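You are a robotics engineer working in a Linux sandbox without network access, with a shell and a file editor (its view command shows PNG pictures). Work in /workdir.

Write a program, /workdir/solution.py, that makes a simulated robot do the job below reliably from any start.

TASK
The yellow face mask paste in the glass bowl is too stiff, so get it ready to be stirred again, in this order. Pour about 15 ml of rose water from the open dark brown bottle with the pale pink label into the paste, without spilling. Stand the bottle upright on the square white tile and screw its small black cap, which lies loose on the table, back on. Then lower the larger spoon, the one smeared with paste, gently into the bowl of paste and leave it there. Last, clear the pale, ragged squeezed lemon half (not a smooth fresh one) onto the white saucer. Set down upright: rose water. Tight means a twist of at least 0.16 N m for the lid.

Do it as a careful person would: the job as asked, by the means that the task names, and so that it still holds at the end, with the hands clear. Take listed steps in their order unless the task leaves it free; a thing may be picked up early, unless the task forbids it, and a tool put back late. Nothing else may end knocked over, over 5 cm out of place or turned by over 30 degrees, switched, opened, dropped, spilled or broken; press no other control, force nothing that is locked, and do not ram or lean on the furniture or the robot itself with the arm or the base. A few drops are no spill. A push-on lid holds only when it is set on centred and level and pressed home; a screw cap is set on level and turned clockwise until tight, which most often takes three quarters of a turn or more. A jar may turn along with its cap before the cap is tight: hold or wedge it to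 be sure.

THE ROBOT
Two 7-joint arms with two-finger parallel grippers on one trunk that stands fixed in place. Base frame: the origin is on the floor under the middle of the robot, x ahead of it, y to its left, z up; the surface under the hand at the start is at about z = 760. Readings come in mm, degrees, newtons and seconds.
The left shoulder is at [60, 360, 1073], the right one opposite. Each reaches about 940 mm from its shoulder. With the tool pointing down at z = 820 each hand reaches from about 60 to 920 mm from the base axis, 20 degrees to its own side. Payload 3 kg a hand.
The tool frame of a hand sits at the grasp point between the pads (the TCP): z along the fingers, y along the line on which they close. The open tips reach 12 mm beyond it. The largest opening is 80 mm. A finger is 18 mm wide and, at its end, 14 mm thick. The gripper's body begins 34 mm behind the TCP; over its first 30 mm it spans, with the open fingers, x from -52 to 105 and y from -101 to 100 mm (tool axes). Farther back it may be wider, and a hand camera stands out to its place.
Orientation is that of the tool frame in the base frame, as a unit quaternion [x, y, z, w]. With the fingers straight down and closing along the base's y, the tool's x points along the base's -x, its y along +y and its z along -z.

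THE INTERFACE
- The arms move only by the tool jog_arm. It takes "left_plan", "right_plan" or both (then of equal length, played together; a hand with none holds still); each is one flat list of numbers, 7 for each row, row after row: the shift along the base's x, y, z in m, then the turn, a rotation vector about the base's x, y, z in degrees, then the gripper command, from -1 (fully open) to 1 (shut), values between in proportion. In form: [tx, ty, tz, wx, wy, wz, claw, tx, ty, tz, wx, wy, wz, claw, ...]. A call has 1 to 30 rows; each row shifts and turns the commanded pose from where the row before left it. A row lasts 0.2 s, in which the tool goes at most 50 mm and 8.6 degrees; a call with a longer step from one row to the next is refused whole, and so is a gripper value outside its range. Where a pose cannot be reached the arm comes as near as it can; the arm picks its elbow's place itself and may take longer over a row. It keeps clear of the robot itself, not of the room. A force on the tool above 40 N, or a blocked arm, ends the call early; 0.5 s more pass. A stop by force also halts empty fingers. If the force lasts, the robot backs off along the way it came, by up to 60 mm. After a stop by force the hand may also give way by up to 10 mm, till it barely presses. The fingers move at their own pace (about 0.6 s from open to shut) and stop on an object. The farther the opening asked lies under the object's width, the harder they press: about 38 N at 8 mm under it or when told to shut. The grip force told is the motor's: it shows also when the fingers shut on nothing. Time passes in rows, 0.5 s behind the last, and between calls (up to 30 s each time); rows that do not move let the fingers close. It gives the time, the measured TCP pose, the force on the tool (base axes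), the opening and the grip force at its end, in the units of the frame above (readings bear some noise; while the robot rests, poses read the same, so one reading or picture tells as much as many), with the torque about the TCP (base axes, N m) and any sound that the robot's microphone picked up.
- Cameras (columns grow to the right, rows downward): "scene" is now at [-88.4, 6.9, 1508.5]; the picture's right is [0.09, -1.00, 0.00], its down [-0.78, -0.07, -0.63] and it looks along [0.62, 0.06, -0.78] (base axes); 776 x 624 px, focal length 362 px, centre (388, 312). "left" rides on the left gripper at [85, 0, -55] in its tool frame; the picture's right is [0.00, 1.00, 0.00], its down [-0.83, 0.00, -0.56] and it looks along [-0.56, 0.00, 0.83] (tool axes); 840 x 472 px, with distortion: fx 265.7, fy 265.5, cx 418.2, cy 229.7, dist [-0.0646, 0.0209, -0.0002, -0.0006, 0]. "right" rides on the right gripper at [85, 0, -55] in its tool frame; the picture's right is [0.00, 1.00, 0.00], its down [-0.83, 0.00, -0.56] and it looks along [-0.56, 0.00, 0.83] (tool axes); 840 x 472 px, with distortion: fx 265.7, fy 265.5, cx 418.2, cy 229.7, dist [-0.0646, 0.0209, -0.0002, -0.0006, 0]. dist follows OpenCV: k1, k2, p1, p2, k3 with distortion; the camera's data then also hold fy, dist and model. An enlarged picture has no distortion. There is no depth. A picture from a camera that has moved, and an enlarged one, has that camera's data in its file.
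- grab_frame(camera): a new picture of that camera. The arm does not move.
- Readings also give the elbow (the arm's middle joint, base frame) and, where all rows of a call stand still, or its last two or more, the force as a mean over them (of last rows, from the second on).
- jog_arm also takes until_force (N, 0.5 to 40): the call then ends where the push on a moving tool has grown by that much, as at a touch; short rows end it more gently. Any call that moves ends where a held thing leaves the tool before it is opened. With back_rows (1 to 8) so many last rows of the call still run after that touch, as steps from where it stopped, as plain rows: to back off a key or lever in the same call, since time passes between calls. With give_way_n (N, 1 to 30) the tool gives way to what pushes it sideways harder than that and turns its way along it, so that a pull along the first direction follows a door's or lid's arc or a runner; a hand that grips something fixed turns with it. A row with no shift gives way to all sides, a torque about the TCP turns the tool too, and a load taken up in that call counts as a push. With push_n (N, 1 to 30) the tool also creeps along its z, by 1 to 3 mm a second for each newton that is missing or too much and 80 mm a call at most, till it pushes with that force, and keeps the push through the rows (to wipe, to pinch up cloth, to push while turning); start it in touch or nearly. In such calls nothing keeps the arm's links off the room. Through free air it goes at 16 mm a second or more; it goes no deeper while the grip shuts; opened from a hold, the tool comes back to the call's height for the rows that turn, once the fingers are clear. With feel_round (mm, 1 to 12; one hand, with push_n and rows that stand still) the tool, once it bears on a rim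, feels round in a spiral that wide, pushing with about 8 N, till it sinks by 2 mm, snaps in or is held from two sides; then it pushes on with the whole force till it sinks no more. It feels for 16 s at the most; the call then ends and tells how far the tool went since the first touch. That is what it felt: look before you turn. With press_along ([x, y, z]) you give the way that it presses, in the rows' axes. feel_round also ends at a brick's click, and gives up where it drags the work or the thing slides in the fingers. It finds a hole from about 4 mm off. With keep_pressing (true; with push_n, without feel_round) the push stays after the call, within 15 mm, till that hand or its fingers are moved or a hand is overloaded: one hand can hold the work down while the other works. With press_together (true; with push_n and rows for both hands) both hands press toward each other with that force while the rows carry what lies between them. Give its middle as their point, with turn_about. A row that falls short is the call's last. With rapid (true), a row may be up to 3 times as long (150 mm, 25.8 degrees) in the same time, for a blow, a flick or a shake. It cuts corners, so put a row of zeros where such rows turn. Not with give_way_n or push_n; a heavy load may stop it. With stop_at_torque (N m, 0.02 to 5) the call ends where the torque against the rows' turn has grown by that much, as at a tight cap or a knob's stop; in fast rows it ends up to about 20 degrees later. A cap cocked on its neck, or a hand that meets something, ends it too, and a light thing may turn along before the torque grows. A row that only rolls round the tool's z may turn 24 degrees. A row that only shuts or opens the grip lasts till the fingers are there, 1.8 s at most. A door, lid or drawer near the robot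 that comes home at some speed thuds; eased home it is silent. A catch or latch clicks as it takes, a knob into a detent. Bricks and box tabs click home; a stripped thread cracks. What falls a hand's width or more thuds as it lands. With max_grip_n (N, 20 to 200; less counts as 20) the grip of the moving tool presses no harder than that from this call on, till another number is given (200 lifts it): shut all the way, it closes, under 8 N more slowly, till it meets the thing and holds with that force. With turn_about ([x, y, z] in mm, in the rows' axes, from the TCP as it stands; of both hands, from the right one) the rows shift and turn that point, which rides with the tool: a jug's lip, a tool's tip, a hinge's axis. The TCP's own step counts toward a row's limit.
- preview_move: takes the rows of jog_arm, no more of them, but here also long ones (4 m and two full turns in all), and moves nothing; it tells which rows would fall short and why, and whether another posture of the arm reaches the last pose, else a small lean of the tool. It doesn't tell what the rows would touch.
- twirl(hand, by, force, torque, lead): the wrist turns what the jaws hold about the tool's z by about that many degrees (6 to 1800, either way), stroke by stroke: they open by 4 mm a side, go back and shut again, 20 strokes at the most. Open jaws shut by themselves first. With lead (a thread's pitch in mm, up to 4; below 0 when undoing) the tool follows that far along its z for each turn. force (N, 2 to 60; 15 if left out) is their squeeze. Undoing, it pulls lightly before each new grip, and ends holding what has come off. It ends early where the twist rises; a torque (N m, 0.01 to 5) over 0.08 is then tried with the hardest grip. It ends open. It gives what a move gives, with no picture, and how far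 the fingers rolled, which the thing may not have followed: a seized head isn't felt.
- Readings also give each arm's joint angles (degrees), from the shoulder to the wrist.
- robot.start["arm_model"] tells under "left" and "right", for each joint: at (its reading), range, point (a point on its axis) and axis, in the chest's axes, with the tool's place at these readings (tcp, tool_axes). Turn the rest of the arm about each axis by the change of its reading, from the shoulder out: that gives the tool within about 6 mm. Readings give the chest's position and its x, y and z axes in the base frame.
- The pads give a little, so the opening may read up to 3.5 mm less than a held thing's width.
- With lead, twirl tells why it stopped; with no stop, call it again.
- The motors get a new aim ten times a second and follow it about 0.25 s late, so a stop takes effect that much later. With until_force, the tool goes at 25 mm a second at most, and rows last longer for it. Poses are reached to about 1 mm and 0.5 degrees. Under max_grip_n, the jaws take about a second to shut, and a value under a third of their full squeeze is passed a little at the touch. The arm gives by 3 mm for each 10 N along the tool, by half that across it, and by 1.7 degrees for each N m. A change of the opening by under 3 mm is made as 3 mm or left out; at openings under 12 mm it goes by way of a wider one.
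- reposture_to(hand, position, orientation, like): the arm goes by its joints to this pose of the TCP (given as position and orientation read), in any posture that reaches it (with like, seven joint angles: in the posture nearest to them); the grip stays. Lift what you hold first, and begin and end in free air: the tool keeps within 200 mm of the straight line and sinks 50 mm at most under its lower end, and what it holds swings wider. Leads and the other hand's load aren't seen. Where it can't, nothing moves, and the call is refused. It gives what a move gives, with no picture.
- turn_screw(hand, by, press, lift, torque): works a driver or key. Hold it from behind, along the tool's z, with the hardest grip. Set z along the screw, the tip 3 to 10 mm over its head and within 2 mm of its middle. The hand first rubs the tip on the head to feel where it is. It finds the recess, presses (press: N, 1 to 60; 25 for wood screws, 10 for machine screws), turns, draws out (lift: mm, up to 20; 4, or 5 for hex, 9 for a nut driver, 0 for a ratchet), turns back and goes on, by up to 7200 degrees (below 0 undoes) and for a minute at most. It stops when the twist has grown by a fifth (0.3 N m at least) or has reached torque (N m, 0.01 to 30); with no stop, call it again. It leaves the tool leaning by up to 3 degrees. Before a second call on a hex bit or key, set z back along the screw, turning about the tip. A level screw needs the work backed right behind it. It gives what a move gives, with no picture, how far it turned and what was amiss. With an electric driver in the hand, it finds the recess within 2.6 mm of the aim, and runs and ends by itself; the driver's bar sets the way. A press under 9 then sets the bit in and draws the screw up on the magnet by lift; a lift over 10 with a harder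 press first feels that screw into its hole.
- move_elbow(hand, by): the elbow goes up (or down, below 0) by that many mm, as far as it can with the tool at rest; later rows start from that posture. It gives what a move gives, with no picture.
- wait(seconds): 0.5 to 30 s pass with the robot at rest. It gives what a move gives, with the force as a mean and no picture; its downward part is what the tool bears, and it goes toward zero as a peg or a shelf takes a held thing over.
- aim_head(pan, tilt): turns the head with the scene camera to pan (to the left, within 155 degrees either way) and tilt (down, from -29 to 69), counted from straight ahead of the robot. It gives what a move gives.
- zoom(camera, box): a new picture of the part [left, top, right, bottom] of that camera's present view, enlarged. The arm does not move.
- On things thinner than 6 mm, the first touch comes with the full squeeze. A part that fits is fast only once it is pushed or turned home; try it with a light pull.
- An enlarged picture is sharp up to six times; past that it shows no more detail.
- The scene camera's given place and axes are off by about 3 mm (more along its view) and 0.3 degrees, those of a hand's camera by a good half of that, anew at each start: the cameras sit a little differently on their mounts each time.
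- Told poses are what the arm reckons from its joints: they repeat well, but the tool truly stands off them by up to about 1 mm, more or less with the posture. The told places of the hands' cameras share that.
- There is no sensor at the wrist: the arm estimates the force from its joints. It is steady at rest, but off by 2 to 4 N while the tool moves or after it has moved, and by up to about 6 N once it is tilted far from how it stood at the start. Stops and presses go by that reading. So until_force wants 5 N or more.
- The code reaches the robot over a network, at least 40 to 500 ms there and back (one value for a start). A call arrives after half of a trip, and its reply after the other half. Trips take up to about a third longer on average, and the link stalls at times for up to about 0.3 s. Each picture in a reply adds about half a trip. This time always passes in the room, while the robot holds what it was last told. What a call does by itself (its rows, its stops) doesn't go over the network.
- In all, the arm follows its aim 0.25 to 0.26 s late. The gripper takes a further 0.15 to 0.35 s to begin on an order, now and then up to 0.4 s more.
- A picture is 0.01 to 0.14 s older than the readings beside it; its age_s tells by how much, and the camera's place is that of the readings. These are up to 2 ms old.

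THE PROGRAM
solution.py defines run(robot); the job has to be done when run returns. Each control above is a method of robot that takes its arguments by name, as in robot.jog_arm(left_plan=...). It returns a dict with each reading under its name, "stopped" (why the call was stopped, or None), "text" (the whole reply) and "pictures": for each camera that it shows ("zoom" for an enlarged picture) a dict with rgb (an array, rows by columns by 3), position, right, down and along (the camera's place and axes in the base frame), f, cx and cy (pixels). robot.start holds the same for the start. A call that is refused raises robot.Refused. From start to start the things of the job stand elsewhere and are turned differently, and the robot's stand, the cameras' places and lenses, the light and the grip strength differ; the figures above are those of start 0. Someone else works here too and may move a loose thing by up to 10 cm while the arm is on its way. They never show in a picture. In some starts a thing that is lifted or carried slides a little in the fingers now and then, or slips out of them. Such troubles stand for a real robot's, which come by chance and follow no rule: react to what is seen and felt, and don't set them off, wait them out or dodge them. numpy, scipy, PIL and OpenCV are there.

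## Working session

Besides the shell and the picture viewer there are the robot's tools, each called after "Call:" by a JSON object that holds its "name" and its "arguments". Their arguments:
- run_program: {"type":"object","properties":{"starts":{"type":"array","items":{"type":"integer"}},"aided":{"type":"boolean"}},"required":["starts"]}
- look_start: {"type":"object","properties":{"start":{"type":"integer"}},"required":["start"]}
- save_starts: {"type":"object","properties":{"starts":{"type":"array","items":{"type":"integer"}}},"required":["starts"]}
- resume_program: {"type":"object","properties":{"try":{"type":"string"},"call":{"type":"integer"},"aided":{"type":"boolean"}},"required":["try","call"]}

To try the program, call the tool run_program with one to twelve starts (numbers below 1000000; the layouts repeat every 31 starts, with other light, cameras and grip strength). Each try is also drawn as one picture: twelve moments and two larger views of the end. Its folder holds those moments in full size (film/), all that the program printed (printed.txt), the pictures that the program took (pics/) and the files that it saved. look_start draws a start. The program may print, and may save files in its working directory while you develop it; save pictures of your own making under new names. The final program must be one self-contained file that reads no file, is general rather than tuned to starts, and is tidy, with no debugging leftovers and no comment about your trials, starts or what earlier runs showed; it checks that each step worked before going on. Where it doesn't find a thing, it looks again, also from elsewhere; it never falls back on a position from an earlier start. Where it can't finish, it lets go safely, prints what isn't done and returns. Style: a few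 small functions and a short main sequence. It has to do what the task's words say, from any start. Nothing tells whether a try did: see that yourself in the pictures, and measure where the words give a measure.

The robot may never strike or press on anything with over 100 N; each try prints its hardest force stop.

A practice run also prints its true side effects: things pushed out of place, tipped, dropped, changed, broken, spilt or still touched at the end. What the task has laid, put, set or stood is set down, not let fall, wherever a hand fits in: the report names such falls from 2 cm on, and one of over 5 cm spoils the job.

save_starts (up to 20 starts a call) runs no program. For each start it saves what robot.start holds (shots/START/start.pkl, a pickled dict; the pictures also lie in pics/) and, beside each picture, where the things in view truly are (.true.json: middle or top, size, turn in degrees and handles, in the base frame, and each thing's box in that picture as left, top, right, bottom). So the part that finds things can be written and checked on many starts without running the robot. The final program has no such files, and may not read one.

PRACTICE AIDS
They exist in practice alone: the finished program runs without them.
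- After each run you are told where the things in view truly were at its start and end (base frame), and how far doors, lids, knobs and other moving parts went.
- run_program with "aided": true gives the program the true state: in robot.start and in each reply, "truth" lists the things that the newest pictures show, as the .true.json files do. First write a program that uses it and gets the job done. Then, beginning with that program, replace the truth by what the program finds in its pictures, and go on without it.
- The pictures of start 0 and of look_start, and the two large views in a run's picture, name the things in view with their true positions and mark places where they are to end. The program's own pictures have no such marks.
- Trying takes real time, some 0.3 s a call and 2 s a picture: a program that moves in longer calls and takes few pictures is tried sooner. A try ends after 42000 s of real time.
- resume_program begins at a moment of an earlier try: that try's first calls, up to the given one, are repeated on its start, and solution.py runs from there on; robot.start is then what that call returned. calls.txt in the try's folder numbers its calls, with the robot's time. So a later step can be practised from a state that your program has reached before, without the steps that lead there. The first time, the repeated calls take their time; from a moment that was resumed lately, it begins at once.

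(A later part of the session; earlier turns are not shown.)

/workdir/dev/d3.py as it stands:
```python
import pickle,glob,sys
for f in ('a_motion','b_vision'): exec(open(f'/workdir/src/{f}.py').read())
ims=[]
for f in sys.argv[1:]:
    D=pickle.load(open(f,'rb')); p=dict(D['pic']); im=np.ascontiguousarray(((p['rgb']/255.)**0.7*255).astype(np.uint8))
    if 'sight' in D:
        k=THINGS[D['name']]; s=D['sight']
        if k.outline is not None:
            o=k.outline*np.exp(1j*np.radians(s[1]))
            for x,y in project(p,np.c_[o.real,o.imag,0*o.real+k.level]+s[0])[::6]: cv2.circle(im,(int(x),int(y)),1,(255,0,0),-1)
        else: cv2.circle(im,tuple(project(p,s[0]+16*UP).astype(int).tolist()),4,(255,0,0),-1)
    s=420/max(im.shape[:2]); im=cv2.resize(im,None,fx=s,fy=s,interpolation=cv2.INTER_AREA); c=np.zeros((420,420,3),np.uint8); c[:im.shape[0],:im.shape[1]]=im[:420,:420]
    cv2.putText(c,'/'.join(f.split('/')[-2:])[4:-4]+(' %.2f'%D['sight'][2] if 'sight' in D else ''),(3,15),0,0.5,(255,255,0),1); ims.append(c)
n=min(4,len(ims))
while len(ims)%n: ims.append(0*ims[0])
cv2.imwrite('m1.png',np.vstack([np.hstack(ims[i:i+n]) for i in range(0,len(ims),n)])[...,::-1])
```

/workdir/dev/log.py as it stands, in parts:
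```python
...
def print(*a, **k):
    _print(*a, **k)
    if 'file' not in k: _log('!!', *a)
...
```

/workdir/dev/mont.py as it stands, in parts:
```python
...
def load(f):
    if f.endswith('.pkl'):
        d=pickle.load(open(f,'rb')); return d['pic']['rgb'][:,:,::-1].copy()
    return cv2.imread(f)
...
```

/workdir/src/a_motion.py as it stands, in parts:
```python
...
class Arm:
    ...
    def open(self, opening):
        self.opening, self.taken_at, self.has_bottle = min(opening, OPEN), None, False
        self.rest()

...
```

Call:
{"name": "run_program", "arguments": {"starts": [85,88,72,90,70,66,75,86], "aided": true}}

```text
start 85: the program ran to its end; ended at 739 s after 364 calls; force stops 0; side effects: none; picture: runs/026_start85/film.png
truly, at the start (base frame, mm): rose water bottle middle [782.0, -244.0, 811.0], turned 168.0 degrees; glass mixing bowl middle [890.0, -108.0, 784.0], turned 101.0 degrees; white test tile middle [577.0, -199.0, 763.0], turned -39.0 degrees; dessert spoon middle [527.0, 173.0, 767.0], turned 8.0 degrees; squeezed lemon half middle [718.0, 75.0, 775.0]; saucer middle [911.0, 164.0, 770.0], turned 6.0 degrees; lid middle [455.0, -505.0, 841.0], turned 110.0 degrees; lid middle [540.0, -40.0, 770.0], turned 90.0 degrees; cornflour tub middle [455.0, -505.0, 801.0], turned 110.0 degrees; dial middle [565.0, 435.0, 808.0], turned to 0.0 degrees (shut 0.0, open 355.0); teaspoon middle [585.0, -485.0, 767.0], turned 98.0 degrees
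truly, at the end (base frame, mm): rose water bottle middle [574.0, -198.0, 818.0], turned -178.0 degrees; glass mixing bowl middle [890.0, -108.0, 784.0], turned 102.0 degrees; white test tile middle [577.0, -199.0, 763.0], turned -39.0 degrees; dessert spoon middle [841.0, -109.0, 802.0], turned 1.0 degrees; squeezed lemon half middle [893.0, 165.0, 779.0]; saucer middle [908.0, 163.0, 770.0], turned 7.0 degrees; lid middle [455.0, -505.0, 841.0], turned 110.0 degrees; lid middle [460.0, -625.0, 852.0], turned 125.0 degrees; cornflour tub middle [455.0, -505.0, 801.0], turned 110.0 degrees; dial middle [565.0, 435.0, 808.0], turned to 0.0 degrees (shut 0.0, open 355.0); honey jar middle [460.0, -625.0, 808.0], turned 125.0 degrees; kitchen timer middle [565.0, 435.0, 777.0], turned 70.0 degrees; lid middle [575.0, -635.0, 829.0], turned 130.0 degrees; lid middle [574.0, -198.0, 863.0], turned 172.0 degrees; kitchen scale middle [515.0, 585.0, 769.0], turned 90.0 degrees; teaspoon middle [585.0, -485.0, 767.0], turned 98.0 degrees
truly, parts that move: dial turns from 0 (shut) to 355 (open) degrees: 0 at the start, 0 to 0 on the way, 0 at the end; kitchen scale tare button slides from 0 (shut) to 2 (open) mm: -0 at the start, -0 to -0 on the way, -0 at the end
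Trying to pour the rose water: too little rose water has run out
Done.

start 88: the program ran to its end; ended at 424 s after 274 calls; force stops 0; side effects: rose water tipped; spilled 27 ml or g; something was spilt; picture: runs/026_start88/film.png
truly, at the start (base frame, mm): rose water bottle middle [638.0, -123.0, 811.0], turned -58.0 degrees; glass mixing bowl middle [852.0, 36.0, 784.0], turned -81.0 degrees; white test tile middle [540.0, -251.0, 763.0], turned 130.0 degrees; dessert spoon middle [470.0, 289.0, 767.0], turned -75.0 degrees; squeezed lemon half middle [668.0, 125.0, 775.0]; saucer middle [923.0, 356.0, 770.0], turned -59.0 degrees; lid middle [405.0, -455.0, 841.0], turned 110.0 degrees; lid middle [490.0, 10.0, 770.0], turned 90.0 degrees; cornflour tub middle [405.0, -455.0, 801.0], turned 110.0 degrees; teaspoon middle [535.0, -435.0, 767.0], turned 98.0 degrees; lid middle [410.0, -575.0, 852.0], turned 125.0 degrees
truly, at the end (base frame, mm): rose water bottle middle [517.0, -143.0, 781.0], turned -102.0 degrees; glass mixing bowl middle [854.0, 43.0, 784.0], turned -81.0 degrees; white test tile middle [540.0, -251.0, 763.0], turned 130.0 degrees; dessert spoon middle [470.0, 289.0, 767.0], turned -75.0 degrees; squeezed lemon half middle [668.0, 125.0, 775.0]; saucer middle [923.0, 356.0, 770.0], turned -59.0 degrees; lid middle [405.0, -455.0, 841.0], turned 110.0 degrees; lid middle [410.0, -575.0, 852.0], turned 125.0 degrees; cornflour tub middle [405.0, -455.0, 801.0], turned 110.0 degrees; dial middle [515.0, 485.0, 808.0], turned to 0.0 degrees (shut 0.0, open 355.0); lid middle [525.0, -585.0, 829.0], turned 130.0 degrees; honey jar middle [410.0, -575.0, 808.0], turned 125.0 degrees; kitchen timer middle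 [515.0, 485.0, 777.0], turned 70.0 degrees; teaspoon middle [535.0, -435.0, 767.0], turned 98.0 degrees; turmeric jar middle [525.0, -585.0, 796.0], turned 130.0 degrees; kitchen scale middle [465.0, 635.0, 769.0], turned 90.0 degrees
truly, parts that move: dial turns from 0 (shut) to 355 (open) degrees: 0 at the start, 0 to 0 on the way, 0 at the end; kitchen scale tare button slides from 0 (shut) to 2 (open) mm: -0 at the start, -0 to -0 on the way, -0 at the end
Trying to screw the cap on: the left hand closed to 0 mm and has missed
While clearing the hands: the left hand fell short of its aim
Trying to screw the cap on: the cap is no longer to be seen where it was
Trying to screw the cap on: the cap is no longer to be seen where it was
Trying to screw the cap on: the cap is no longer to be seen where it was
Not done: screw the cap on; lay the spoon in the bowl; clear the lemon onto the saucer

start 72: the program ran to its end; ended at 619 s after 298 calls; force stops 0; side effects: none; picture: runs/026_start72/film.png
truly, at the start (base frame, mm): rose water bottle middle [789.0, -266.0, 811.0], turned 94.0 degrees; glass mixing bowl middle [658.0, -287.0, 784.0], turned -80.0 degrees; white test tile middle [495.0, -322.0, 763.0], turned -6.0 degrees; dessert spoon middle [507.0, -2.0, 767.0], turned 145.0 degrees; squeezed lemon half middle [718.0, -24.0, 775.0]; saucer middle [736.0, 158.0, 770.0], turned -156.0 degrees; lid middle [455.0, -605.0, 841.0], turned 110.0 degrees; lid middle [540.0, -140.0, 770.0], turned 90.0 degrees; cornflour tub middle [455.0, -605.0, 801.0], turned 110.0 degrees; teaspoon middle [585.0, -585.0, 767.0], turned 98.0 degrees; dial middle [565.0, 335.0, 808.0], turned to 0.0 degrees (shut 0.0, open 355.0); lid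 middle [460.0, -725.0, 852.0], turned 125.0 degrees; kitchen timer middle [565.0, 335.0, 777.0], turned 70.0 degrees
truly, at the end (base frame, mm): rose water bottle middle [498.0, -323.0, 818.0], turned 68.0 degrees; glass mixing bowl middle [658.0, -287.0, 784.0], turned -80.0 degrees; white test tile middle [495.0, -322.0, 763.0], turned -6.0 degrees; dessert spoon middle [609.0, -287.0, 802.0], turned 0.0 degrees; squeezed lemon half middle [734.0, 162.0, 779.0]; saucer middle [736.0, 158.0, 770.0], turned -156.0 degrees; lid middle [498.0, -323.0, 863.0], turned 125.0 degrees; lid middle [455.0, -605.0, 841.0], turned 110.0 degrees; cornflour tub middle [455.0, -605.0, 801.0], turned 110.0 degrees; dial middle [565.0, 335.0, 808.0], turned to 0.0 degrees (shut 0.0, open 355.0); kitchen scale middle [515.0, 485.0, 769.0], turned 90.0 degrees; lid middle [460.0, -725.0, 852.0], turned 125.0 degrees; kitchen timer middle [565.0, 335.0, 777.0], turned 70.0 degrees; kitchen scale tare button middle [601.0, 540.0, 779.0], slid to -0.0 (shut 0.0, open 2.0); teaspoon middle [585.0, -585.0, 767.0], turned 98.0 degrees; lid middle [715.0, 450.0, 842.0], turned 90.0 degrees
truly, parts that move: dial turns from 0 (shut) to 355 (open) degrees: 0 at the start, 0 to 0 on the way, 0 at the end; kitchen scale tare button slides from 0 (shut) to 2 (open) mm: -0 at the start, -0 to -0 on the way, -0 at the end
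Trying to lay the spoon in the bowl: the right hand closed to 5 mm and has missed
Done.

start 90: the program ran to its end; ended at 568 s after 340 calls; force stops 0; side effects: none; picture: runs/026_start90/film.png
truly, at the start (base frame, mm): rose water bottle middle [731.0, -128.0, 811.0], turned -5.0 degrees; glass mixing bowl middle [826.0, -197.0, 784.0], turned -93.0 degrees; white test tile middle [479.0, -354.0, 763.0], turned 69.0 degrees; dessert spoon middle [439.0, 103.0, 767.0], turned 123.0 degrees; squeezed lemon half middle [668.0, -25.0, 775.0]; saucer middle [885.0, 9.0, 770.0], turned 178.0 degrees; lid middle [490.0, -140.0, 770.0], turned 90.0 degrees; lid middle [405.0, -605.0, 841.0], turned 110.0 degrees; dial middle [515.0, 335.0, 808.0], turned to 0.0 degrees (shut 0.0, open 355.0); kitchen timer middle [515.0, 335.0, 777.0], turned 70.0 degrees; teaspoon middle [535.0, -585.0, 767.0], turned 98.0 degrees; cornflour tub middle [405.0, -605.0, 801.0], turned 110.0 degrees
truly, at the end (base frame, mm): rose water bottle middle [480.0, -355.0, 818.0], turned -64.0 degrees; glass mixing bowl middle [826.0, -197.0, 784.0], turned -93.0 degrees; white test tile middle [479.0, -354.0, 763.0], turned 68.0 degrees; dessert spoon middle [784.0, -221.0, 803.0], turned 28.0 degrees; squeezed lemon half middle [870.0, 15.0, 779.0]; saucer middle [882.0, 8.0, 770.0], turned 179.0 degrees; lid middle [480.0, -355.0, 863.0], turned 172.0 degrees; lid middle [405.0, -605.0, 841.0], turned 110.0 degrees; dial middle [515.0, 335.0, 808.0], turned to 0.0 degrees (shut 0.0, open 355.0); kitchen scale middle [465.0, 485.0, 769.0], turned 90.0 degrees; cornflour tub middle [405.0, -605.0, 801.0], turned 110.0 degrees; kitchen timer middle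 [515.0, 335.0, 777.0], turned 70.0 degrees; lid middle [665.0, 450.0, 842.0], turned 90.0 degrees; kitchen scale tare button middle [551.0, 540.0, 779.0], slid to -0.0 (shut 0.0, open 2.0); lid middle [410.0, -725.0, 852.0], turned 125.0 degrees; teaspoon middle [535.0, -585.0, 767.0], turned 98.0 degrees
truly, parts that move: dial turns from 0 (shut) to 355 (open) degrees: 0 at the start, 0 to 0 on the way, 0 at the end; kitchen scale tare button slides from 0 (shut) to 2 (open) mm: -0 at the start, -0 to -0 on the way, -0 at the end
Trying to pour the rose water: the right arm has stopped in row 5 (right hand): the held thing left the tool; the commanded pose is now the measured one
While clearing the hands: the right arm has stopped in row 3 (right hand): the held thing left the tool; the commanded pose is now the measured one
Trying to pour the rose water: the top of the bottle is not where it should be
Trying to lay the spoon in the bowl: the right hand closed to 0 mm and has missed
Trying to lay the spoon in the bowl: the right arm has stopped in row 5 (right hand): the held thing left the tool; the commanded pose is now the measured one
Done.

start 70: the program ran to its end; ended at 451 s after 263 calls; force stops 0; side effects: none; picture: runs/026_start70/film.png
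truly, at the start (base frame, mm): rose water bottle middle [589.0, -31.0, 811.0], turned -142.0 degrees; glass mixing bowl middle [830.0, -14.0, 784.0], turned -128.0 degrees; white test tile middle [467.0, -246.0, 763.0], turned 138.0 degrees; dessert spoon middle [373.0, 185.0, 767.0], turned -172.0 degrees; squeezed lemon half middle [568.0, 125.0, 775.0]; saucer middle [753.0, 207.0, 770.0], turned 67.0 degrees; empty glass bowl middle [575.0, 475.0, 784.0], turned 90.0 degrees; lid middle [565.0, 600.0, 842.0], turned 90.0 degrees; dial middle [415.0, 485.0, 808.0], turned to 0.0 degrees (shut 0.0, open 355.0); fresh lemon half middle [735.0, -355.0, 774.0]; kitchen timer middle [415.0, 485.0, 777.0], turned 70.0 degrees; small glass jar middle [565.0, 600.0, 803.0], turned 90.0 degrees; fresh lemon half middle [756.0, -445.0, 773.0]; pink sponge middle [750.0, 595.0, 776.0]; teaspoon middle [435.0, -435.0, 767.0], turned 98.0 degrees
truly, at the end (base frame, mm): rose water bottle middle [467.0, -246.0, 818.0], turned -176.0 degrees; glass mixing bowl middle [830.0, -14.0, 784.0], turned -128.0 degrees; white test tile middle [467.0, -246.0, 763.0], turned 138.0 degrees; dessert spoon middle [781.0, -13.0, 803.0], turned 0.0 degrees; squeezed lemon half middle [752.0, 211.0, 779.0]; saucer middle [752.0, 209.0, 770.0], turned 67.0 degrees; lid middle [305.0, -455.0, 841.0], turned 110.0 degrees; lid middle [310.0, -575.0, 852.0], turned 125.0 degrees; dial middle [415.0, 485.0, 808.0], turned to 0.0 degrees (shut 0.0, open 355.0); lid middle [425.0, -585.0, 829.0], turned 130.0 degrees; lid middle [467.0, -246.0, 863.0], turned 137.0 degrees; cornflour tub middle [305.0, -455.0, 801.0], turned 110.0 degrees; kitchen timer middle [415.0, 485.0, 777.0], turned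 70.0 degrees; teaspoon middle [435.0, -435.0, 767.0], turned 98.0 degrees; lid middle [565.0, 600.0, 842.0], turned 90.0 degrees; honey jar middle [310.0, -575.0, 808.0], turned 125.0 degrees
truly, parts that move: dial turns from 0 (shut) to 355 (open) degrees: 0 at the start, 0 to 0 on the way, 0 at the end; kitchen scale tare button slides from 0 (shut) to 2 (open) mm: -0 at the start, -0 to -0 on the way, -0 at the end
Done.

start 66: the program ran to its end; ended at 287 s after 225 calls; force stops 0; side effects: none; picture: runs/026_start66/film.png
truly, at the start (base frame, mm): rose water bottle middle [730.0, -258.0, 811.0], turned -19.0 degrees; glass mixing bowl middle [792.0, -62.0, 784.0], turned -26.0 degrees; white test tile middle [569.0, -188.0, 763.0], turned -46.0 degrees; dessert spoon middle [511.0, 309.0, 767.0], turned -128.0 degrees; squeezed lemon half middle [718.0, 126.0, 775.0]; saucer middle [949.0, 341.0, 770.0], turned 124.0 degrees; lid middle [455.0, -455.0, 841.0], turned 110.0 degrees; teaspoon middle [585.0, -435.0, 767.0], turned 98.0 degrees; lid middle [540.0, 10.0, 770.0], turned 90.0 degrees; cornflour tub middle [455.0, -455.0, 801.0], turned 110.0 degrees; dial middle [565.0, 485.0, 808.0], turned to 0.0 degrees (shut 0.0, open 355.0); kitchen timer middle [565.0, 485.0, 777.0], turned 70.0 degrees; lid middle [460.0, -575.0, 852.0], turned 125.0 degrees
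truly, at the end (base frame, mm): rose water bottle middle [570.0, -187.0, 818.0], turned -16.0 degrees; glass mixing bowl middle [792.0, -62.0, 784.0], turned -26.0 degrees; white test tile middle [569.0, -188.0, 763.0], turned -46.0 degrees; dessert spoon middle [508.0, 313.0, 767.0], turned -128.0 degrees; squeezed lemon half middle [718.0, 126.0, 775.0]; saucer middle [949.0, 341.0, 770.0], turned 124.0 degrees; lid middle [455.0, -455.0, 841.0], turned 110.0 degrees; lid middle [460.0, -575.0, 852.0], turned 125.0 degrees; cornflour tub middle [455.0, -455.0, 801.0], turned 110.0 degrees; honey jar middle [460.0, -575.0, 808.0], turned 125.0 degrees; dial middle [565.0, 485.0, 808.0], turned to 0.0 degrees (shut 0.0, open 355.0); lid middle [575.0, -585.0, 829.0], turned 130.0 degrees; kitchen timer middle [565.0, 485.0, 777.0], turned 70.0 degrees; turmeric jar middle [575.0, -585.0, 796.0], turned 130.0 degrees; teaspoon middle [585.0, -435.0, 767.0], turned 98.0 degrees; kitchen scale middle [515.0, 635.0, 769.0], turned 90.0 degrees
truly, parts that move: dial turns from 0 (shut) to 355 (open) degrees: 0 at the start, 0 to 0 on the way, 0 at the end
Trying to screw the cap on: the left arm has stopped in row 25 (left hand): the held thing left the tool; the commanded pose is now the measured one
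Trying to screw the cap on: the cap is no longer to be seen where it was
Trying to screw the cap on: the cap is no longer to be seen where it was
Trying to screw the cap on: the cap is no longer to be seen where it was
Not done: screw the cap on; lay the spoon in the bowl; clear the lemon onto the saucer

start 75: the program ran to its end; ended at 454 s after 270 calls; force stops 0; side effects: none; picture: runs/026_start75/film.png
truly, at the start (base frame, mm): rose water bottle middle [655.0, -112.0, 811.0], turned -118.0 degrees; glass mixing bowl middle [583.0, 106.0, 784.0], turned 90.0 degrees; white test tile middle [533.0, -128.0, 763.0], turned -38.0 degrees; dessert spoon middle [545.0, 301.0, 767.0], turned -54.0 degrees; squeezed lemon half middle [718.0, 125.0, 775.0]; saucer middle [877.0, 80.0, 770.0], turned -98.0 degrees; lid middle [540.0, 10.0, 770.0], turned 90.0 degrees; lid middle [455.0, -455.0, 841.0], turned 110.0 degrees; dial middle [565.0, 485.0, 808.0], turned to 0.0 degrees (shut 0.0, open 355.0); teaspoon middle [585.0, -435.0, 767.0], turned 98.0 degrees; kitchen timer middle [565.0, 485.0, 777.0], turned 70.0 degrees; cornflour tub middle [455.0, -455.0, 801.0], turned 110.0 degrees; empty glass bowl middle [725.0, 475.0, 784.0], turned 90.0 degrees; lid middle [715.0, 600.0, 842.0], turned 90.0 degrees; lid middle [460.0, -575.0, 852.0], turned 125.0 degrees
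truly, at the end (base frame, mm): rose water bottle middle [536.0, -129.0, 818.0], turned -118.0 degrees; glass mixing bowl middle [583.0, 106.0, 784.0], turned 90.0 degrees; white test tile middle [533.0, -128.0, 763.0], turned -38.0 degrees; dessert spoon middle [583.0, 155.0, 802.0], turned -90.0 degrees; squeezed lemon half middle [873.0, 79.0, 779.0]; saucer middle [877.0, 80.0, 770.0], turned -98.0 degrees; lid middle [455.0, -455.0, 841.0], turned 110.0 degrees; lid middle [460.0, -575.0, 852.0], turned 125.0 degrees; cornflour tub middle [455.0, -455.0, 801.0], turned 110.0 degrees; honey jar middle [460.0, -575.0, 808.0], turned 125.0 degrees; dial middle [565.0, 485.0, 808.0], turned to 0.0 degrees (shut 0.0, open 355.0); lid middle [575.0, -585.0, 829.0], turned 130.0 degrees; kitchen timer middle [565.0, 485.0, 777.0], turned 70.0 degrees; teaspoon middle [585.0, -435.0, 767.0], turned 98.0 degrees; turmeric jar middle [575.0, -585.0, 796.0], turned 130.0 degrees; kitchen scale middle [515.0, 635.0, 769.0], turned 90.0 degrees
truly, parts that move: dial turns from 0 (shut) to 355 (open) degrees: 0 at the start, 0 to 0 on the way, 0 at the end
Trying to lay the spoon in the bowl: the left hand closed to 0 mm and has missed
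Done.

start 86: the program ran to its end; ended at 448 s after 235 calls; force stops 0; side effects: none; picture: runs/026_start86/film.png
truly, at the start (base frame, mm): rose water bottle middle [537.0, -309.0, 811.0], turned 27.0 degrees; glass mixing bowl middle [843.0, -219.0, 784.0], turned 34.0 degrees; white test tile middle [587.0, -178.0, 763.0], turned 38.0 degrees; dessert spoon middle [413.0, 21.0, 767.0], turned 151.0 degrees; squeezed lemon half middle [618.0, 25.0, 775.0]; saucer middle [582.0, 193.0, 770.0], turned -178.0 degrees; lid middle [440.0, -90.0, 770.0], turned 90.0 degrees; lid middle [355.0, -555.0, 841.0], turned 110.0 degrees; teaspoon middle [485.0, -535.0, 767.0], turned 98.0 degrees; dial middle [465.0, 385.0, 808.0], turned to 0.0 degrees (shut 0.0, open 355.0); cornflour tub middle [355.0, -555.0, 801.0], turned 110.0 degrees; kitchen timer middle [465.0, 385.0, 777.0], turned 70.0 degrees
truly, at the end (base frame, mm): rose water bottle middle [590.0, -179.0, 818.0], turned 22.0 degrees; glass mixing bowl middle [843.0, -219.0, 784.0], turned 34.0 degrees; white test tile middle [587.0, -178.0, 763.0], turned 38.0 degrees; dessert spoon middle [798.0, -200.0, 803.0], turned -21.0 degrees; squeezed lemon half middle [583.0, 190.0, 779.0]; saucer middle [582.0, 193.0, 770.0], turned -178.0 degrees; lid middle [355.0, -555.0, 841.0], turned 110.0 degrees; dial middle [465.0, 385.0, 808.0], turned to 0.0 degrees (shut 0.0, open 355.0); cornflour tub middle [355.0, -555.0, 801.0], turned 110.0 degrees; kitchen timer middle [465.0, 385.0, 777.0], turned 70.0 degrees; lid middle [615.0, 500.0, 842.0], turned 90.0 degrees; lid middle [360.0, -675.0, 852.0], turned 125.0 degrees; kitchen scale middle [415.0, 535.0, 769.0], turned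 90.0 degrees; teaspoon middle [485.0, -535.0, 767.0], turned 98.0 degrees; lid middle [475.0, -685.0, 829.0], turned 130.0 degrees; kitchen scale tare button middle [501.0, 590.0, 779.0], slid to -0.0 (shut 0.0, open 2.0)
truly, parts that move: dial turns from 0 (shut) to 355 (open) degrees: 0 at the start, 0 to 0 on the way, 0 at the end; kitchen scale tare button slides from 0 (shut) to 2 (open) mm: -0 at the start, -0 to -0 on the way, -0 at the end
Done.
```

```bash
cd /workdir && python dev/sum.py 026
```

```text
== 66 (L4) ml 15.6 [50.5, 58.7, 63.9] 79.4 81.3 | strokes 0 [] free<=0.00 [] | | botS:0.64/21 capS:0.20/432 capH:0.13/472
       168.2 #107 stopped jog_arm stopped in row 25 (left hand): the held thing left the tool; the commanded pose is now the measured one
       168.2 #107     jog_arm heard: thud
       168.2 #107    MOVED dessert spoon [511, 309, 767] -> [508, 313, 767] yaw -128 tilt 1 z [759, 775]
       168.2 #107    MOVED cap [540, 11, 953] -> [435, 116, 787] yaw 127 tilt 134 z [766, 808]
       168.2 #107 !! Trying to screw the cap on: the left arm has stopped in row 25 (left hand): the held thing left the tool; the commanded pose is now the
       174.9 #108    MOVED cap [435, 116, 787] -> [406, 81, 776] yaw -142 tilt 90 z [757, 796]
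       195.9 #131     preview_move left hand would fall short: row 5, 6, 7, 8, 9 (row 5: the arm would meet the other arm; short by 111 mm and 28 degrees; n
       195.9 #132     preview_move left hand would fall short: row 5, 6, 7, 8, 9 (row 5: the arm would meet the other arm; short by 121 mm and 30 degrees; n
       195.9 #133     preview_move left hand would fall short: row 5, 6, 7, 8, 9 (row 5: the arm would meet the other arm; short by 89 mm and 23 degrees; no
       195.9 #134     preview_move left hand would fall short: row 5, 6, 7, 8, 9 (row 5: the arm would meet the other arm; short by 125 mm and 30 degrees; n
       195.9 #135     preview_move left hand would fall short: row 5, 6, 7, 8, 9 (row 5: the arm would meet the other arm; short by 66 mm and 17 degrees; no
       195.9 #136     preview_move left hand would fall short: row 5, 6, 7, 8, 9 (row 5: the arm would meet the other arm; short by 123 mm and 30 degrees; n
       195.9 #137     preview_move left hand would fall short: row 5, 6, 7, 8, 9 (row 5: the arm would meet the other arm; short by 36 mm and 9 degrees; no 
       195.9 #138     preview_move left hand would fall short: row 7, 8, 9 (row 7: the arm would meet the robot's body; short by 54 mm and 0 degrees; no cle
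       195.9 #139     preview_move left hand would fall short: row 7, 8, 9 (row 7: the arm would meet the robot's body; short by 33 mm and 0 degrees; anothe
       213.7 #147 !! Trying to screw the cap on: the cap is no longer to be seen where it was
       226.9 #165     preview_move left hand would fall short: row 5, 6, 7, 8, 9 (row 5: the arm would meet the other arm; short by 111 mm and 28 degrees; n
       226.9 #166     preview_move left hand would fall short: row 5, 6, 7, 8, 9 (row 5: the arm would meet the other arm; short by 121 mm and 30 degrees; n
       226.9 #167     preview_move left hand would fall short: row 5, 6, 7, 8, 9 (row 5: the arm would meet the other arm; short by 90 mm and 24 degrees; no
       226.9 #168     preview_move left hand would fall short: row 5, 6, 7, 8, 9 (row 5: the arm would meet the other arm; short by 125 mm and 31 degrees; n
       226.9 #169     preview_move left hand would fall short: row 5, 6, 7, 8, 9 (row 5: the arm would meet the other arm; short by 66 mm and 17 degrees; no
       226.9 #170     preview_move left hand would fall short: row 5, 6, 7, 8, 9 (row 5: the arm would meet the other arm; short by 124 mm and 30 degrees; n
       226.9 #171     preview_move left hand would fall short: row 5, 6, 7, 8, 9 (row 5: the arm would meet the other arm; short by 38 mm and 10 degrees; no
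       226.9 #172     preview_move left hand would fall short: row 7, 8, 9 (row 7: the arm would meet the robot's body; short by 54 mm and 0 degrees; no cle
       244.1 #180 !! Trying to screw the cap on: the cap is no longer to be seen where it was
       255.3 #199     preview_move left hand would fall short: row 5, 6, 7, 8, 9 (row 5: the arm would meet the other arm; short by 111 mm and 28 degrees; n
       255.3 #200     preview_move left hand would fall short: row 5, 6, 7, 8, 9 (row 5: the arm would meet the other arm; short by 121 mm and 30 degrees; n
       255.3 #201     preview_move left hand would fall short: row 5, 6, 7, 8, 9 (row 5: the arm would meet the other arm; short by 90 mm and 24 degrees; no
       255.3 #202     preview_move left hand would fall short: row 5, 6, 7, 8, 9 (row 5: the arm would meet the other arm; short by 125 mm and 31 degrees; n
       255.3 #203     preview_move left hand would fall short: row 5, 6, 7, 8, 9 (row 5: the arm would meet the other arm; short by 66 mm and 17 degrees; no
       255.3 #204     preview_move left hand would fall short: row 5, 6, 7, 8, 9 (row 5: the arm would meet the other arm; short by 124 mm and 30 degrees; n
       255.3 #205     preview_move left hand would fall short: row 5, 6, 7, 8, 9 (row 5: the arm would meet the other arm; short by 38 mm and 10 degrees; no
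       255.3 #206     preview_move left hand would fall short: row 7, 8, 9 (row 7: the arm would meet the robot's body; short by 54 mm and 0 degrees; no cle
       255.3 #207     preview_move left hand would fall short: row 7, 8, 9 (row 7: the arm would meet the robot's body; short by 33 mm and 0 degrees; no cle
       273.2 #215 !! Trying to screw the cap on: the cap is no longer to be seen where it was
       286.7 #223 !! Not done: screw the cap on; lay the spoon in the bowl; clear the lemon onto the saucer
== 70 (L8) ml 17.2 [59.2, 68.8, 74.0] 83.2 84.7 | strokes 10 [0.15, 0.41, 0.35] free<=0.15 874.0 |  [ 3.  -0.3  0. ] -4 0.77 | botH:0.60/5 bowH:0.50/3
       381.2 #215    MOVED dessert spoon [778, -14, 806] -> [781, -13, 803] yaw 0 tilt 27 z [757, 849]
== 72 (L10) ml 14.4 [54.7, 65.2, 67.1] 81.2 82.4 | strokes 8 [-0.06, 0.39, 0.46] free<=0.04 874.0 |  [ 9.  -0.5  0. ] 2 0.75 | botS:0.67/23 botH:0.47/17 bowH:0.50/4 tilH:0.68/2 capH:0.52/1
       319.7 #153 stopped jog_arm stopped in row 12 (left hand): it sank and bears again, or is held from two sides; the commanded pose is now the measured 
       448.6 #214    MOVED dessert spoon [507, -2, 767] -> [579, -64, 767] yaw 145 tilt 4 z [758, 776]
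       450.9 #215    MOVED dessert spoon [579, -64, 767] -> [578, -67, 770] yaw 144 tilt 39 z [753, 787]
       452.7 #216 !! Trying to lay the spoon in the bowl: the right hand closed to 5 mm and has missed
       456.4 #218    MOVED dessert spoon [579, -66, 782] -> [578, -69, 770] yaw 139 tilt 131 z [745, 796]
       458.6 #219    MOVED dessert spoon [578, -69, 770] -> [582, -66, 767] yaw 148 tilt 4 z [758, 776]
       528.6 #250    MOVED dessert spoon [607, -286, 807] -> [609, -287, 802] yaw 0 tilt 27 z [756, 849]
== 75 (L13) ml 17.1 [48.5, 56.2, 63.3] 78.5 80.6 | strokes 8 [0.03, 0.42, 0.44] free<=0.05 874.0 |  [22.7  1.6  0. ] 2 0.57 | botS:0.65/25
       324.6 #190    MOVED dessert spoon [545, 301, 767] -> [641, 313, 767] yaw -48 tilt 6 z [758, 776]
       328.8 #192 !! Trying to lay the spoon in the bowl: the left hand closed to 0 mm and has missed
       381.5 #223    MOVED dessert spoon [583, 159, 807] -> [583, 155, 802] yaw -90 tilt 26 z [757, 848]
       433.7 #256    MOVED squeezed lemon half [872, 83, 783] -> [874, 79, 779] yaw None tilt None z None
== 85 (L23) ml 37.7 [55.4, 60.2, 52.2, 54.6, 58.2, 64.7, 63.1, 79.6, 87.8] 81.5 83.4 86.5 89.5 91.8 93.3 94.9 | strokes 8 [-0.02, 0.61, 0.51] free<=0.09 874.0 |  [ 2.4 -2.4  0. ] 4 0.74 | botS:0.57/17 botH:0.50/5 bowH:0.52/3
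       310.2 #135 !! Trying to pour the rose water: too little rose water has run out
       404.3 #186    MOVED rose water bottle [578, -199, 820] -> [573, -198, 819] yaw -178 tilt 0 z [767, 870]
       657 #315    MOVED dessert spoon [834, -106, 806] -> [841, -109, 802] yaw 1 tilt 26 z [757, 848]
== 86 (L24) ml 13.9 [46.4, 58.3] 77.6 | strokes 8 [-0.01, 0.7, 0.48] free<=0.07 874.0 |  [4.  0.5 0. ] 2 0.75 | botS:0.60/24
       372.6 #188    MOVED dessert spoon [792, -199, 807] -> [798, -200, 803] yaw -21 tilt 27 z [757, 849]
== 88 (L26) ml 13.9 [48.9, 55.6, 60.8] 78.7 81.1 | strokes 0 [] free<=0.00 [] | | botS:0.24/21 capS:0.35/438 spoS:0.64/7 botH:0.63/6 capH:0.13/246
       107 #58    MOVED glass mixing bowl [852, 39, 784] -> [854, 43, 784] yaw -81 tilt 0 z [760, 808]
       221 #134 !! Trying to screw the cap on: the left hand closed to 0 mm and has missed
       225 #136 !! While clearing the hands: the left hand fell short of its aim
       226.2 #137    MOVED rose water bottle [532, -249, 821] -> [504, -176, 783] yaw -66 tilt 100 z [749, 816]
       226.2 #137    MOVED cap [507, -239, 864] -> [455, -162, 782] yaw -109 tilt 100 z [762, 802]
       227.9 #138    MOVED rose water bottle [504, -176, 783] -> [518, -143, 781] yaw -102 tilt 91 z [754, 808]
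       227.9 #138    MOVED cap [455, -162, 782] -> [469, -125, 780] yaw 81 tilt 91 z [761, 800]
       290.2 #180 !! Trying to screw the cap on: the cap is no longer to be seen where it was
       349.4 #222 !! Trying to screw the cap on: the cap is no longer to be seen where it was
       407.8 #264 !! Trying to screw the cap on: the cap is no longer to be seen where it was
       423.1 #272 !! Not done: screw the cap on; lay the spoon in the bowl; clear the lemon onto the saucer
== 90 (L28) ml 16.8 [55.9, 66.8, 70.3] 81.7 82.8 | strokes 8 [0.07, 0.55, 0.54] free<=0.07 874.0 |  [5.  1.4 0. ] -4 0.71 | botS:0.66/17 botH:0.71/5 bowH:0.46/4 tilH:0.69/2
        44.1 #31 stopped jog_arm stopped in row 5 (right hand): the held thing left the tool; the commanded pose is now the measured one
        44.1 #31 !! Trying to pour the rose water: the right arm has stopped in row 5 (right hand): the held thing left the tool; the commanded pose is now 
        46.2 #33 stopped jog_arm stopped in row 3 (right hand): the held thing left the tool; the commanded pose is now the measured one
        46.2 #33 !! While clearing the hands: the right arm has stopped in row 3 (right hand): the held thing left the tool; the commanded pose is now the m
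        58 #37 !! Trying to pour the rose water: the top of the bottle is not where it should be
       276 #167 stopped jog_arm stopped in row 12 (left hand): it sank and bears again, or is held from two sides; the commanded pose is now the measured on
       381.4 #228    MOVED dessert spoon [439, 103, 767] -> [450, 45, 767] yaw 125 tilt 7 z [758, 776]
       383 #229    MOVED dessert spoon [450, 45, 767] -> [459, 11, 768] yaw 124 tilt 23 z [755, 782]
       385.5 #230 !! Trying to lay the spoon in the bowl: the right hand closed to 0 mm and has missed
       388.8 #232    MOVED dessert spoon [477, 23, 769] -> [470, 17, 768] yaw 125 tilt 16 z [756, 780]
       431 #255 stopped jog_arm stopped in row 5 (right hand): the held thing left the tool; the commanded pose is now the measured one
       431 #255 !! Trying to lay the spoon in the bowl: the right arm has stopped in row 5 (right hand): the held thing left the tool; the commanded pose is
       494.7 #289    MOVED dessert spoon [780, -225, 805] -> [784, -221, 803] yaw 28 tilt 26 z [757, 848]
       549.4 #327    MOVED squeezed lemon half [873, 14, 779] -> [870, 15, 779] yaw None tilt None z None
       549.4 #327    MOVED saucer [885, 8, 770] -> [882, 8, 770] yaw 179 tilt 0 z [760, 780]
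```

```bash
cd /workdir && p() { awk -v a=$2 -v b=$3 '{n=substr($2,2)+0} n>=a && n<=b' runs/$1/log.txt | sed -E 's/\.0\b//g; s/ +/ /g' | cut -c1-${4:-140}; }; declare -f p > dev/p.sh; p 026_start90 27 40; echo; p 026_start90 224 232; p 026_start90 252 259;  echo; p 026_start88 112 136; echo; p 026_start66 102 107
```

```text
 38.9 #28 mouth [ 730.7 -127.5 864.3] 0.68 guess [ 732.6 -128.9 863.6] true [731, -128, 811] yaw -5 tilt 0 z [760, 863]
 42.6 #30 in hand right rose water bottle [ 1.4 0.6 -0.7] tilt 0 pitch 21.8 w 41.6
 42.6 #30 shut right 41.6 37.6
 44.1 #31 stopped jog_arm stopped in row 5 (right hand): the held thing left the tool; the commanded pose is now the measured one
 44.1 #31 in hand right rose water bottle [-53.1 0.6 23.1] tilt 1 pitch 21.9 w 25.9
 44.1 #31 !! Trying to pour the rose water: the right arm has stopped in row 5 (right hand): the held thing left the tool; the commanded pos
 46.2 #33 stopped jog_arm stopped in row 3 (right hand): the held thing left the tool; the commanded pose is now the measured one
 46.2 #33 !! While clearing the hands: the right arm has stopped in row 3 (right hand): the held thing left the tool; the commanded pose is 
 52.3 #35 ==== STEP pour the rose water
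 58 #37 mouth [ 418.4 -432.2 1173.4] 0.00 guess [ 400.7 -440.5 1174. ] true [735, -128, 811] yaw -6 tilt 0 z [760, 863]
 58 #37 !! Trying to pour the rose water: the top of the bottle is not where it should be
 61.1 #39 ==== STEP pour the rose water

 368.2 #224 choose 432 right rating 0.95 cost 0.10 yaw -0 pitch 86 4.2s
 379.1 #227 see spoon right reach 25 [404.5 155.6] 0.91 err [-1.2 1.4] dyaw 0 
 381.4 #228 MOVED dessert spoon [439, 103, 767] -> [450, 45, 767] yaw 125 tilt 7 z [758, 776]
 383 #229 MOVED dessert spoon [450, 45, 767] -> [459, 11, 768] yaw 124 tilt 23 z [755, 782]
 385.5 #230 in hand right dessert spoon [-52.5 -12.9 -18.7] tilt 30 pitch 60.3 w 0
 385.5 #230 shut right 0 24
 385.5 #230 !! Trying to lay the spoon in the bowl: the right hand closed to 0 mm and has missed
 388.8 #232 MOVED dessert spoon [477, 23, 769] -> [470, 17, 768] yaw 125 tilt 16 z [756, 780]
 429.1 #254 in hand right dessert spoon [24.8 -0.1 24.4] tilt 4 pitch 59.9 w 9
 429.1 #254 shut right 9 23.8
 431 #255 stopped jog_arm stopped in row 5 (right hand): the held thing left the tool; the commanded pose is now the measured one
 431 #255 in hand right dessert spoon [-26.7 0.8 63.2] tilt 4 pitch 59.9 w 3.8
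 431 #255 !! Trying to lay the spoon in the bowl: the right arm has stopped in row 5 (right hand): the held thing left the tool; the command
 434.8 #258 release right [507.8 -42.5 900. ]

 188.6 #113 see bottle right reach 25 [ 539.7 -251.8] 0.63 err [-1.3 0.2] 
 191.4 #116 mouth [ 541.4 -253.2 869.6] 0.68 guess [ 540. -251. 870.3] true [541, -252, 818] yaw 1 tilt 0 z [767, 870]
 195.1 #118 in hand right rose water bottle [ 2.9 -0. 0.8] tilt 0 pitch 22 w 42.6
 195.1 #118 shut right 42.6 23.9
 195.1 #120 mouth [ 540.3 -253.1 870.2] 0.68 guess [ 541.6 -253.9 869.6] true [540, -253, 819] yaw 1 tilt 0 z [767, 870]
 195.1 #121 choose 9 left rating 1.00 cost 0.08 yaw -40 pitch 40 0.1s
 209.1 #126 captop [ 539.7 -252.2 897.1] 0.82 guess [ 540.3 -253.1 897.2] true [540, -252, 887] yaw 80 tilt 1 z [877, 898]
 215.7 #131 captop [ 540.6 -253.3 880.1] 0.85 guess [ 540.9 -253.2 880.6] true [541, -253, 871] yaw 80 tilt 0 z [861, 881]
 218.1 #132 in hand right cap [ 50.7 -1.3 -11.8] tilt 0 pitch 22 w 42.6
 221 #134 in hand right rose water bottle [7.6 0. 6.1] tilt 8 pitch 22.2 w 41.8
 221 #134 in hand left cap [-24.4 -0.6 -16.1] tilt 8 pitch 39.7 w 0
 221 #134 shut left 0 19
 221 #134 !! Trying to screw the cap on: the left hand closed to 0 mm and has missed
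 223.1 #135 in hand right cap [57.8 -3.7 2.5] tilt 11 pitch 22 w 41.3
 225 #136 in hand right rose water bottle [ 8.5 -0.5 8.2] tilt 25 pitch 22 w 41.3
 225 #136 in hand right cap [58.3 -4.2 16.8] tilt 25 pitch 22 w 41.3
 225 #136 !! While clearing the hands: the left hand fell short of its aim

 155 #102 see cap left reach 25 [540.7 10. ] 0.61 err [ 0.7 -0. ] 
 159.7 #104 in hand left cap [-5.7 -0.2 3.6] tilt 0 pitch 40.1 w 31.7
 159.7 #104 shut left 31.7 25.2
 168.2 #107 stopped jog_arm stopped in row 25 (left hand): the held thing left the tool; the commanded pose is now the measured one
 168.2 #107 jog_arm heard: thud
 168.2 #107 MOVED dessert spoon [511, 309, 767] -> [508, 313, 767] yaw -128 tilt 1 z [759, 775]
 168.2 #107 MOVED cap [540, 11, 953] -> [435, 116, 787] yaw 127 tilt 134 z [766, 808]
 168.2 #107 !! Trying to screw the cap on: the left arm has stopped in row 25 (left hand): the held thing left the tool; the commanded pose 
```

```bash
cd /workdir && grep -E "DEPTH|ANGLE" runs/026_start85/log.txt | awk '{printf "%s %s %s; ", $2,$4,$5}'; python dev/d3.py $(ls runs/026_start85/*depth.pkl | awk 'NR%3==1' | head -5) $(ls runs/026_start88/*ring.pkl | tail -3) && echo ok
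```

```text
#35 55.4 ; #36 55.4 ; #37 55.4 ; #45 ANGLE 81.5; #49 60.2 ; #50 60.2 ; #51 60.2 ; #59 ANGLE 83.4; #63 52.2 ; #64 52.2 ; #65 52.2 ; #73 ANGLE 86.5; #77 54.7 ; #78 54.7 ; #79 54.5 ; #87 ANGLE 89.5; #91 58.2 ; #92 58.2 ; #93 58.3 ; #101 ANGLE 91.8; #105 64.7 ; #106 64.7 ; #107 64.7 ; #115 ANGLE 93.3; #119 63.1 ; #120 63.1 ; #121 63.1 ; #129 ANGLE 94.9; #133 79.6 ; #134 79.6 ; #135 79.5 ; #175 87.7 ; #176 87.8 ; #177 87.8 ; ok
```

View /workdir/m1.png

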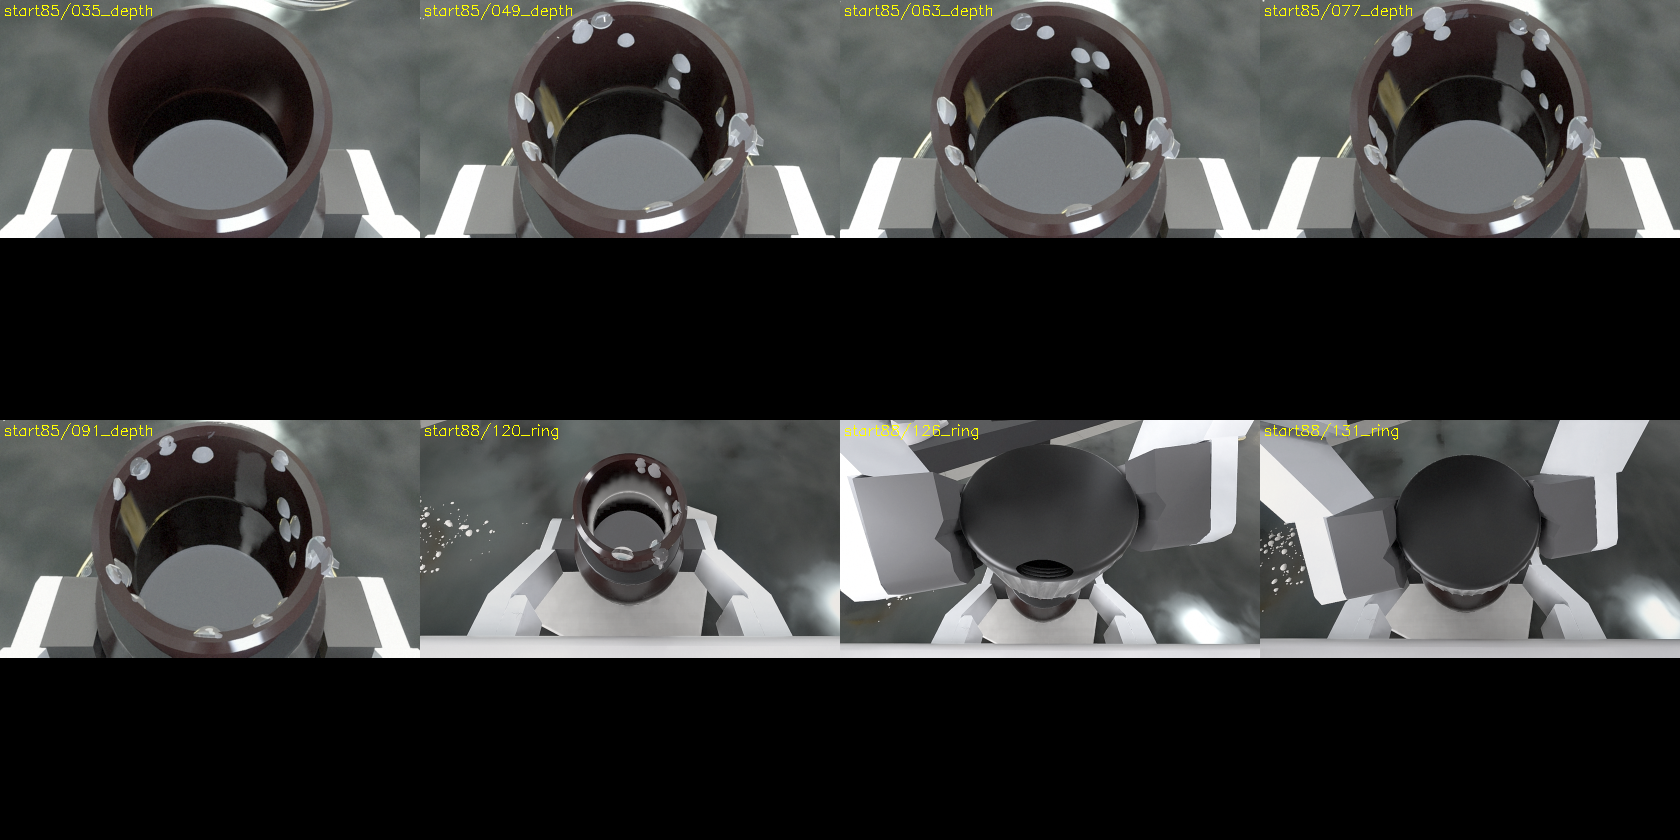

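```bash
cd /workdir && . dev/p.sh; grep -E "in hand right rose|ANGLE| mouth \[" runs/026_start85/log.txt | sed -E 's/\.0\b//g; s/ +/ /g; s/guess \[[^]]*\]//' | cut -c1-120 | head -14;  grep -E "in hand right rose|ANGLE|choose 252" runs/026_start88/log.txt | sed -E 's/\.0\b//g; s/ +/ /g' | cut -c1-120 | head -9; python - <<'E'
import pickle
s=pickle.load(open('/workdir/runs/026_start88/131_ring.pkl','rb'))['state']; print({k:s[k] for k in ('left_position','left_wrist_force','right_wrist_force','left_joint angles','left_width')})
E
```

```text
 45.4 #28 mouth [ 782. -244.6 864.1] 0.71  true [782, -244, 811] yaw 168 tilt 0 z [760, 863]
 50 #30 in hand right rose water bottle [2.7 0.3 0.1] tilt 0 pitch 21.7 w 42.1
 57.7 #34 mouth [ 782.7 -242.6 923.5] 0.74  true [782, -242, 871] yaw 172 tilt 1 z [819, 923]
 86.5 #45 in hand right rose water bottle [ 2.9 -0.2 5.6] tilt 2 pitch 21.9 w 41.3
 86.5 #45 tilt_bottle ANGLE 81.5 mouth [ 51.1 0.5 -18.3]
 92.3 #48 mouth [ 884.6 -126.1 953.4] 0.55  true [885, -124, 901] yaw 174 tilt 2 z [848, 953]
 101.3 #53 in hand right rose water bottle [2. 0. 8.7] tilt 41 pitch 67 w 41.3
 122.1 #59 tilt_bottle ANGLE 83.4 mouth [ 51.1 0.2 -16.2]
 128 #62 mouth [ 885.8 -125.6 949.6] 0.53  true [887, -121, 897] yaw 175 tilt 5 z [843, 951]
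 158.3 #73 tilt_bottle ANGLE 86.5 mouth [ 48.4 0.2 -14.9]
 164.2 #76 mouth [ 885.1 -126.4 950.6] 0.46  true [886, -122, 898] yaw 175 tilt 5 z [845, 952]
 194.4 #87 tilt_bottle ANGLE 89.5 mouth [ 48. -0. -14.9]
 200.3 #90 mouth [ 884.9 -125.9 949.6] 0.47  true [886, -121, 897] yaw 175 tilt 5 z [843, 950]
 230.7 #101 tilt_bottle ANGLE 91.8 mouth [ 48.5 0.1 -15.1]
 40.2 #29 in hand right rose water bottle [ 1.6 -0.3 -1.1] tilt 0 pitch 22.3 w 42.7
 47.5 #37 choose 252 right rating 0.08 cost 0.59 yaw 40 pitch 22 1.1s
 75.4 #44 tilt_bottle ANGLE 78.7 mouth [ 48.5 -0.2 -20.5]
 81.1 #51 choose 252 right rating -2.91 cost 0.27 yaw 40 pitch 22 1.2s
 107 #58 tilt_bottle ANGLE 81.1 mouth [ 48.7 -0.3 -20.7]
 195.1 #118 in hand right rose water bottle [ 2.9 -0. 0.8] tilt 0 pitch 22 w 42.6
 221 #134 in hand right rose water bottle [7.6 0. 6.1] tilt 8 pitch 22.2 w 41.8
 225 #136 in hand right rose water bottle [ 8.5 -0.5 8.2] tilt 25 pitch 22 w 41.3
{'left_position': [541.1, -253.3, 877.4], 'left_wrist_force': [-1.6, 0.4, 2.9], 'right_wrist_force': [0.0, -0.7, -1.3], 'left_joint angles': [57.9, 45.3, -7.5, 88.7, -82.2, 20.9, -71.6], 'left_width': 31.7}
```

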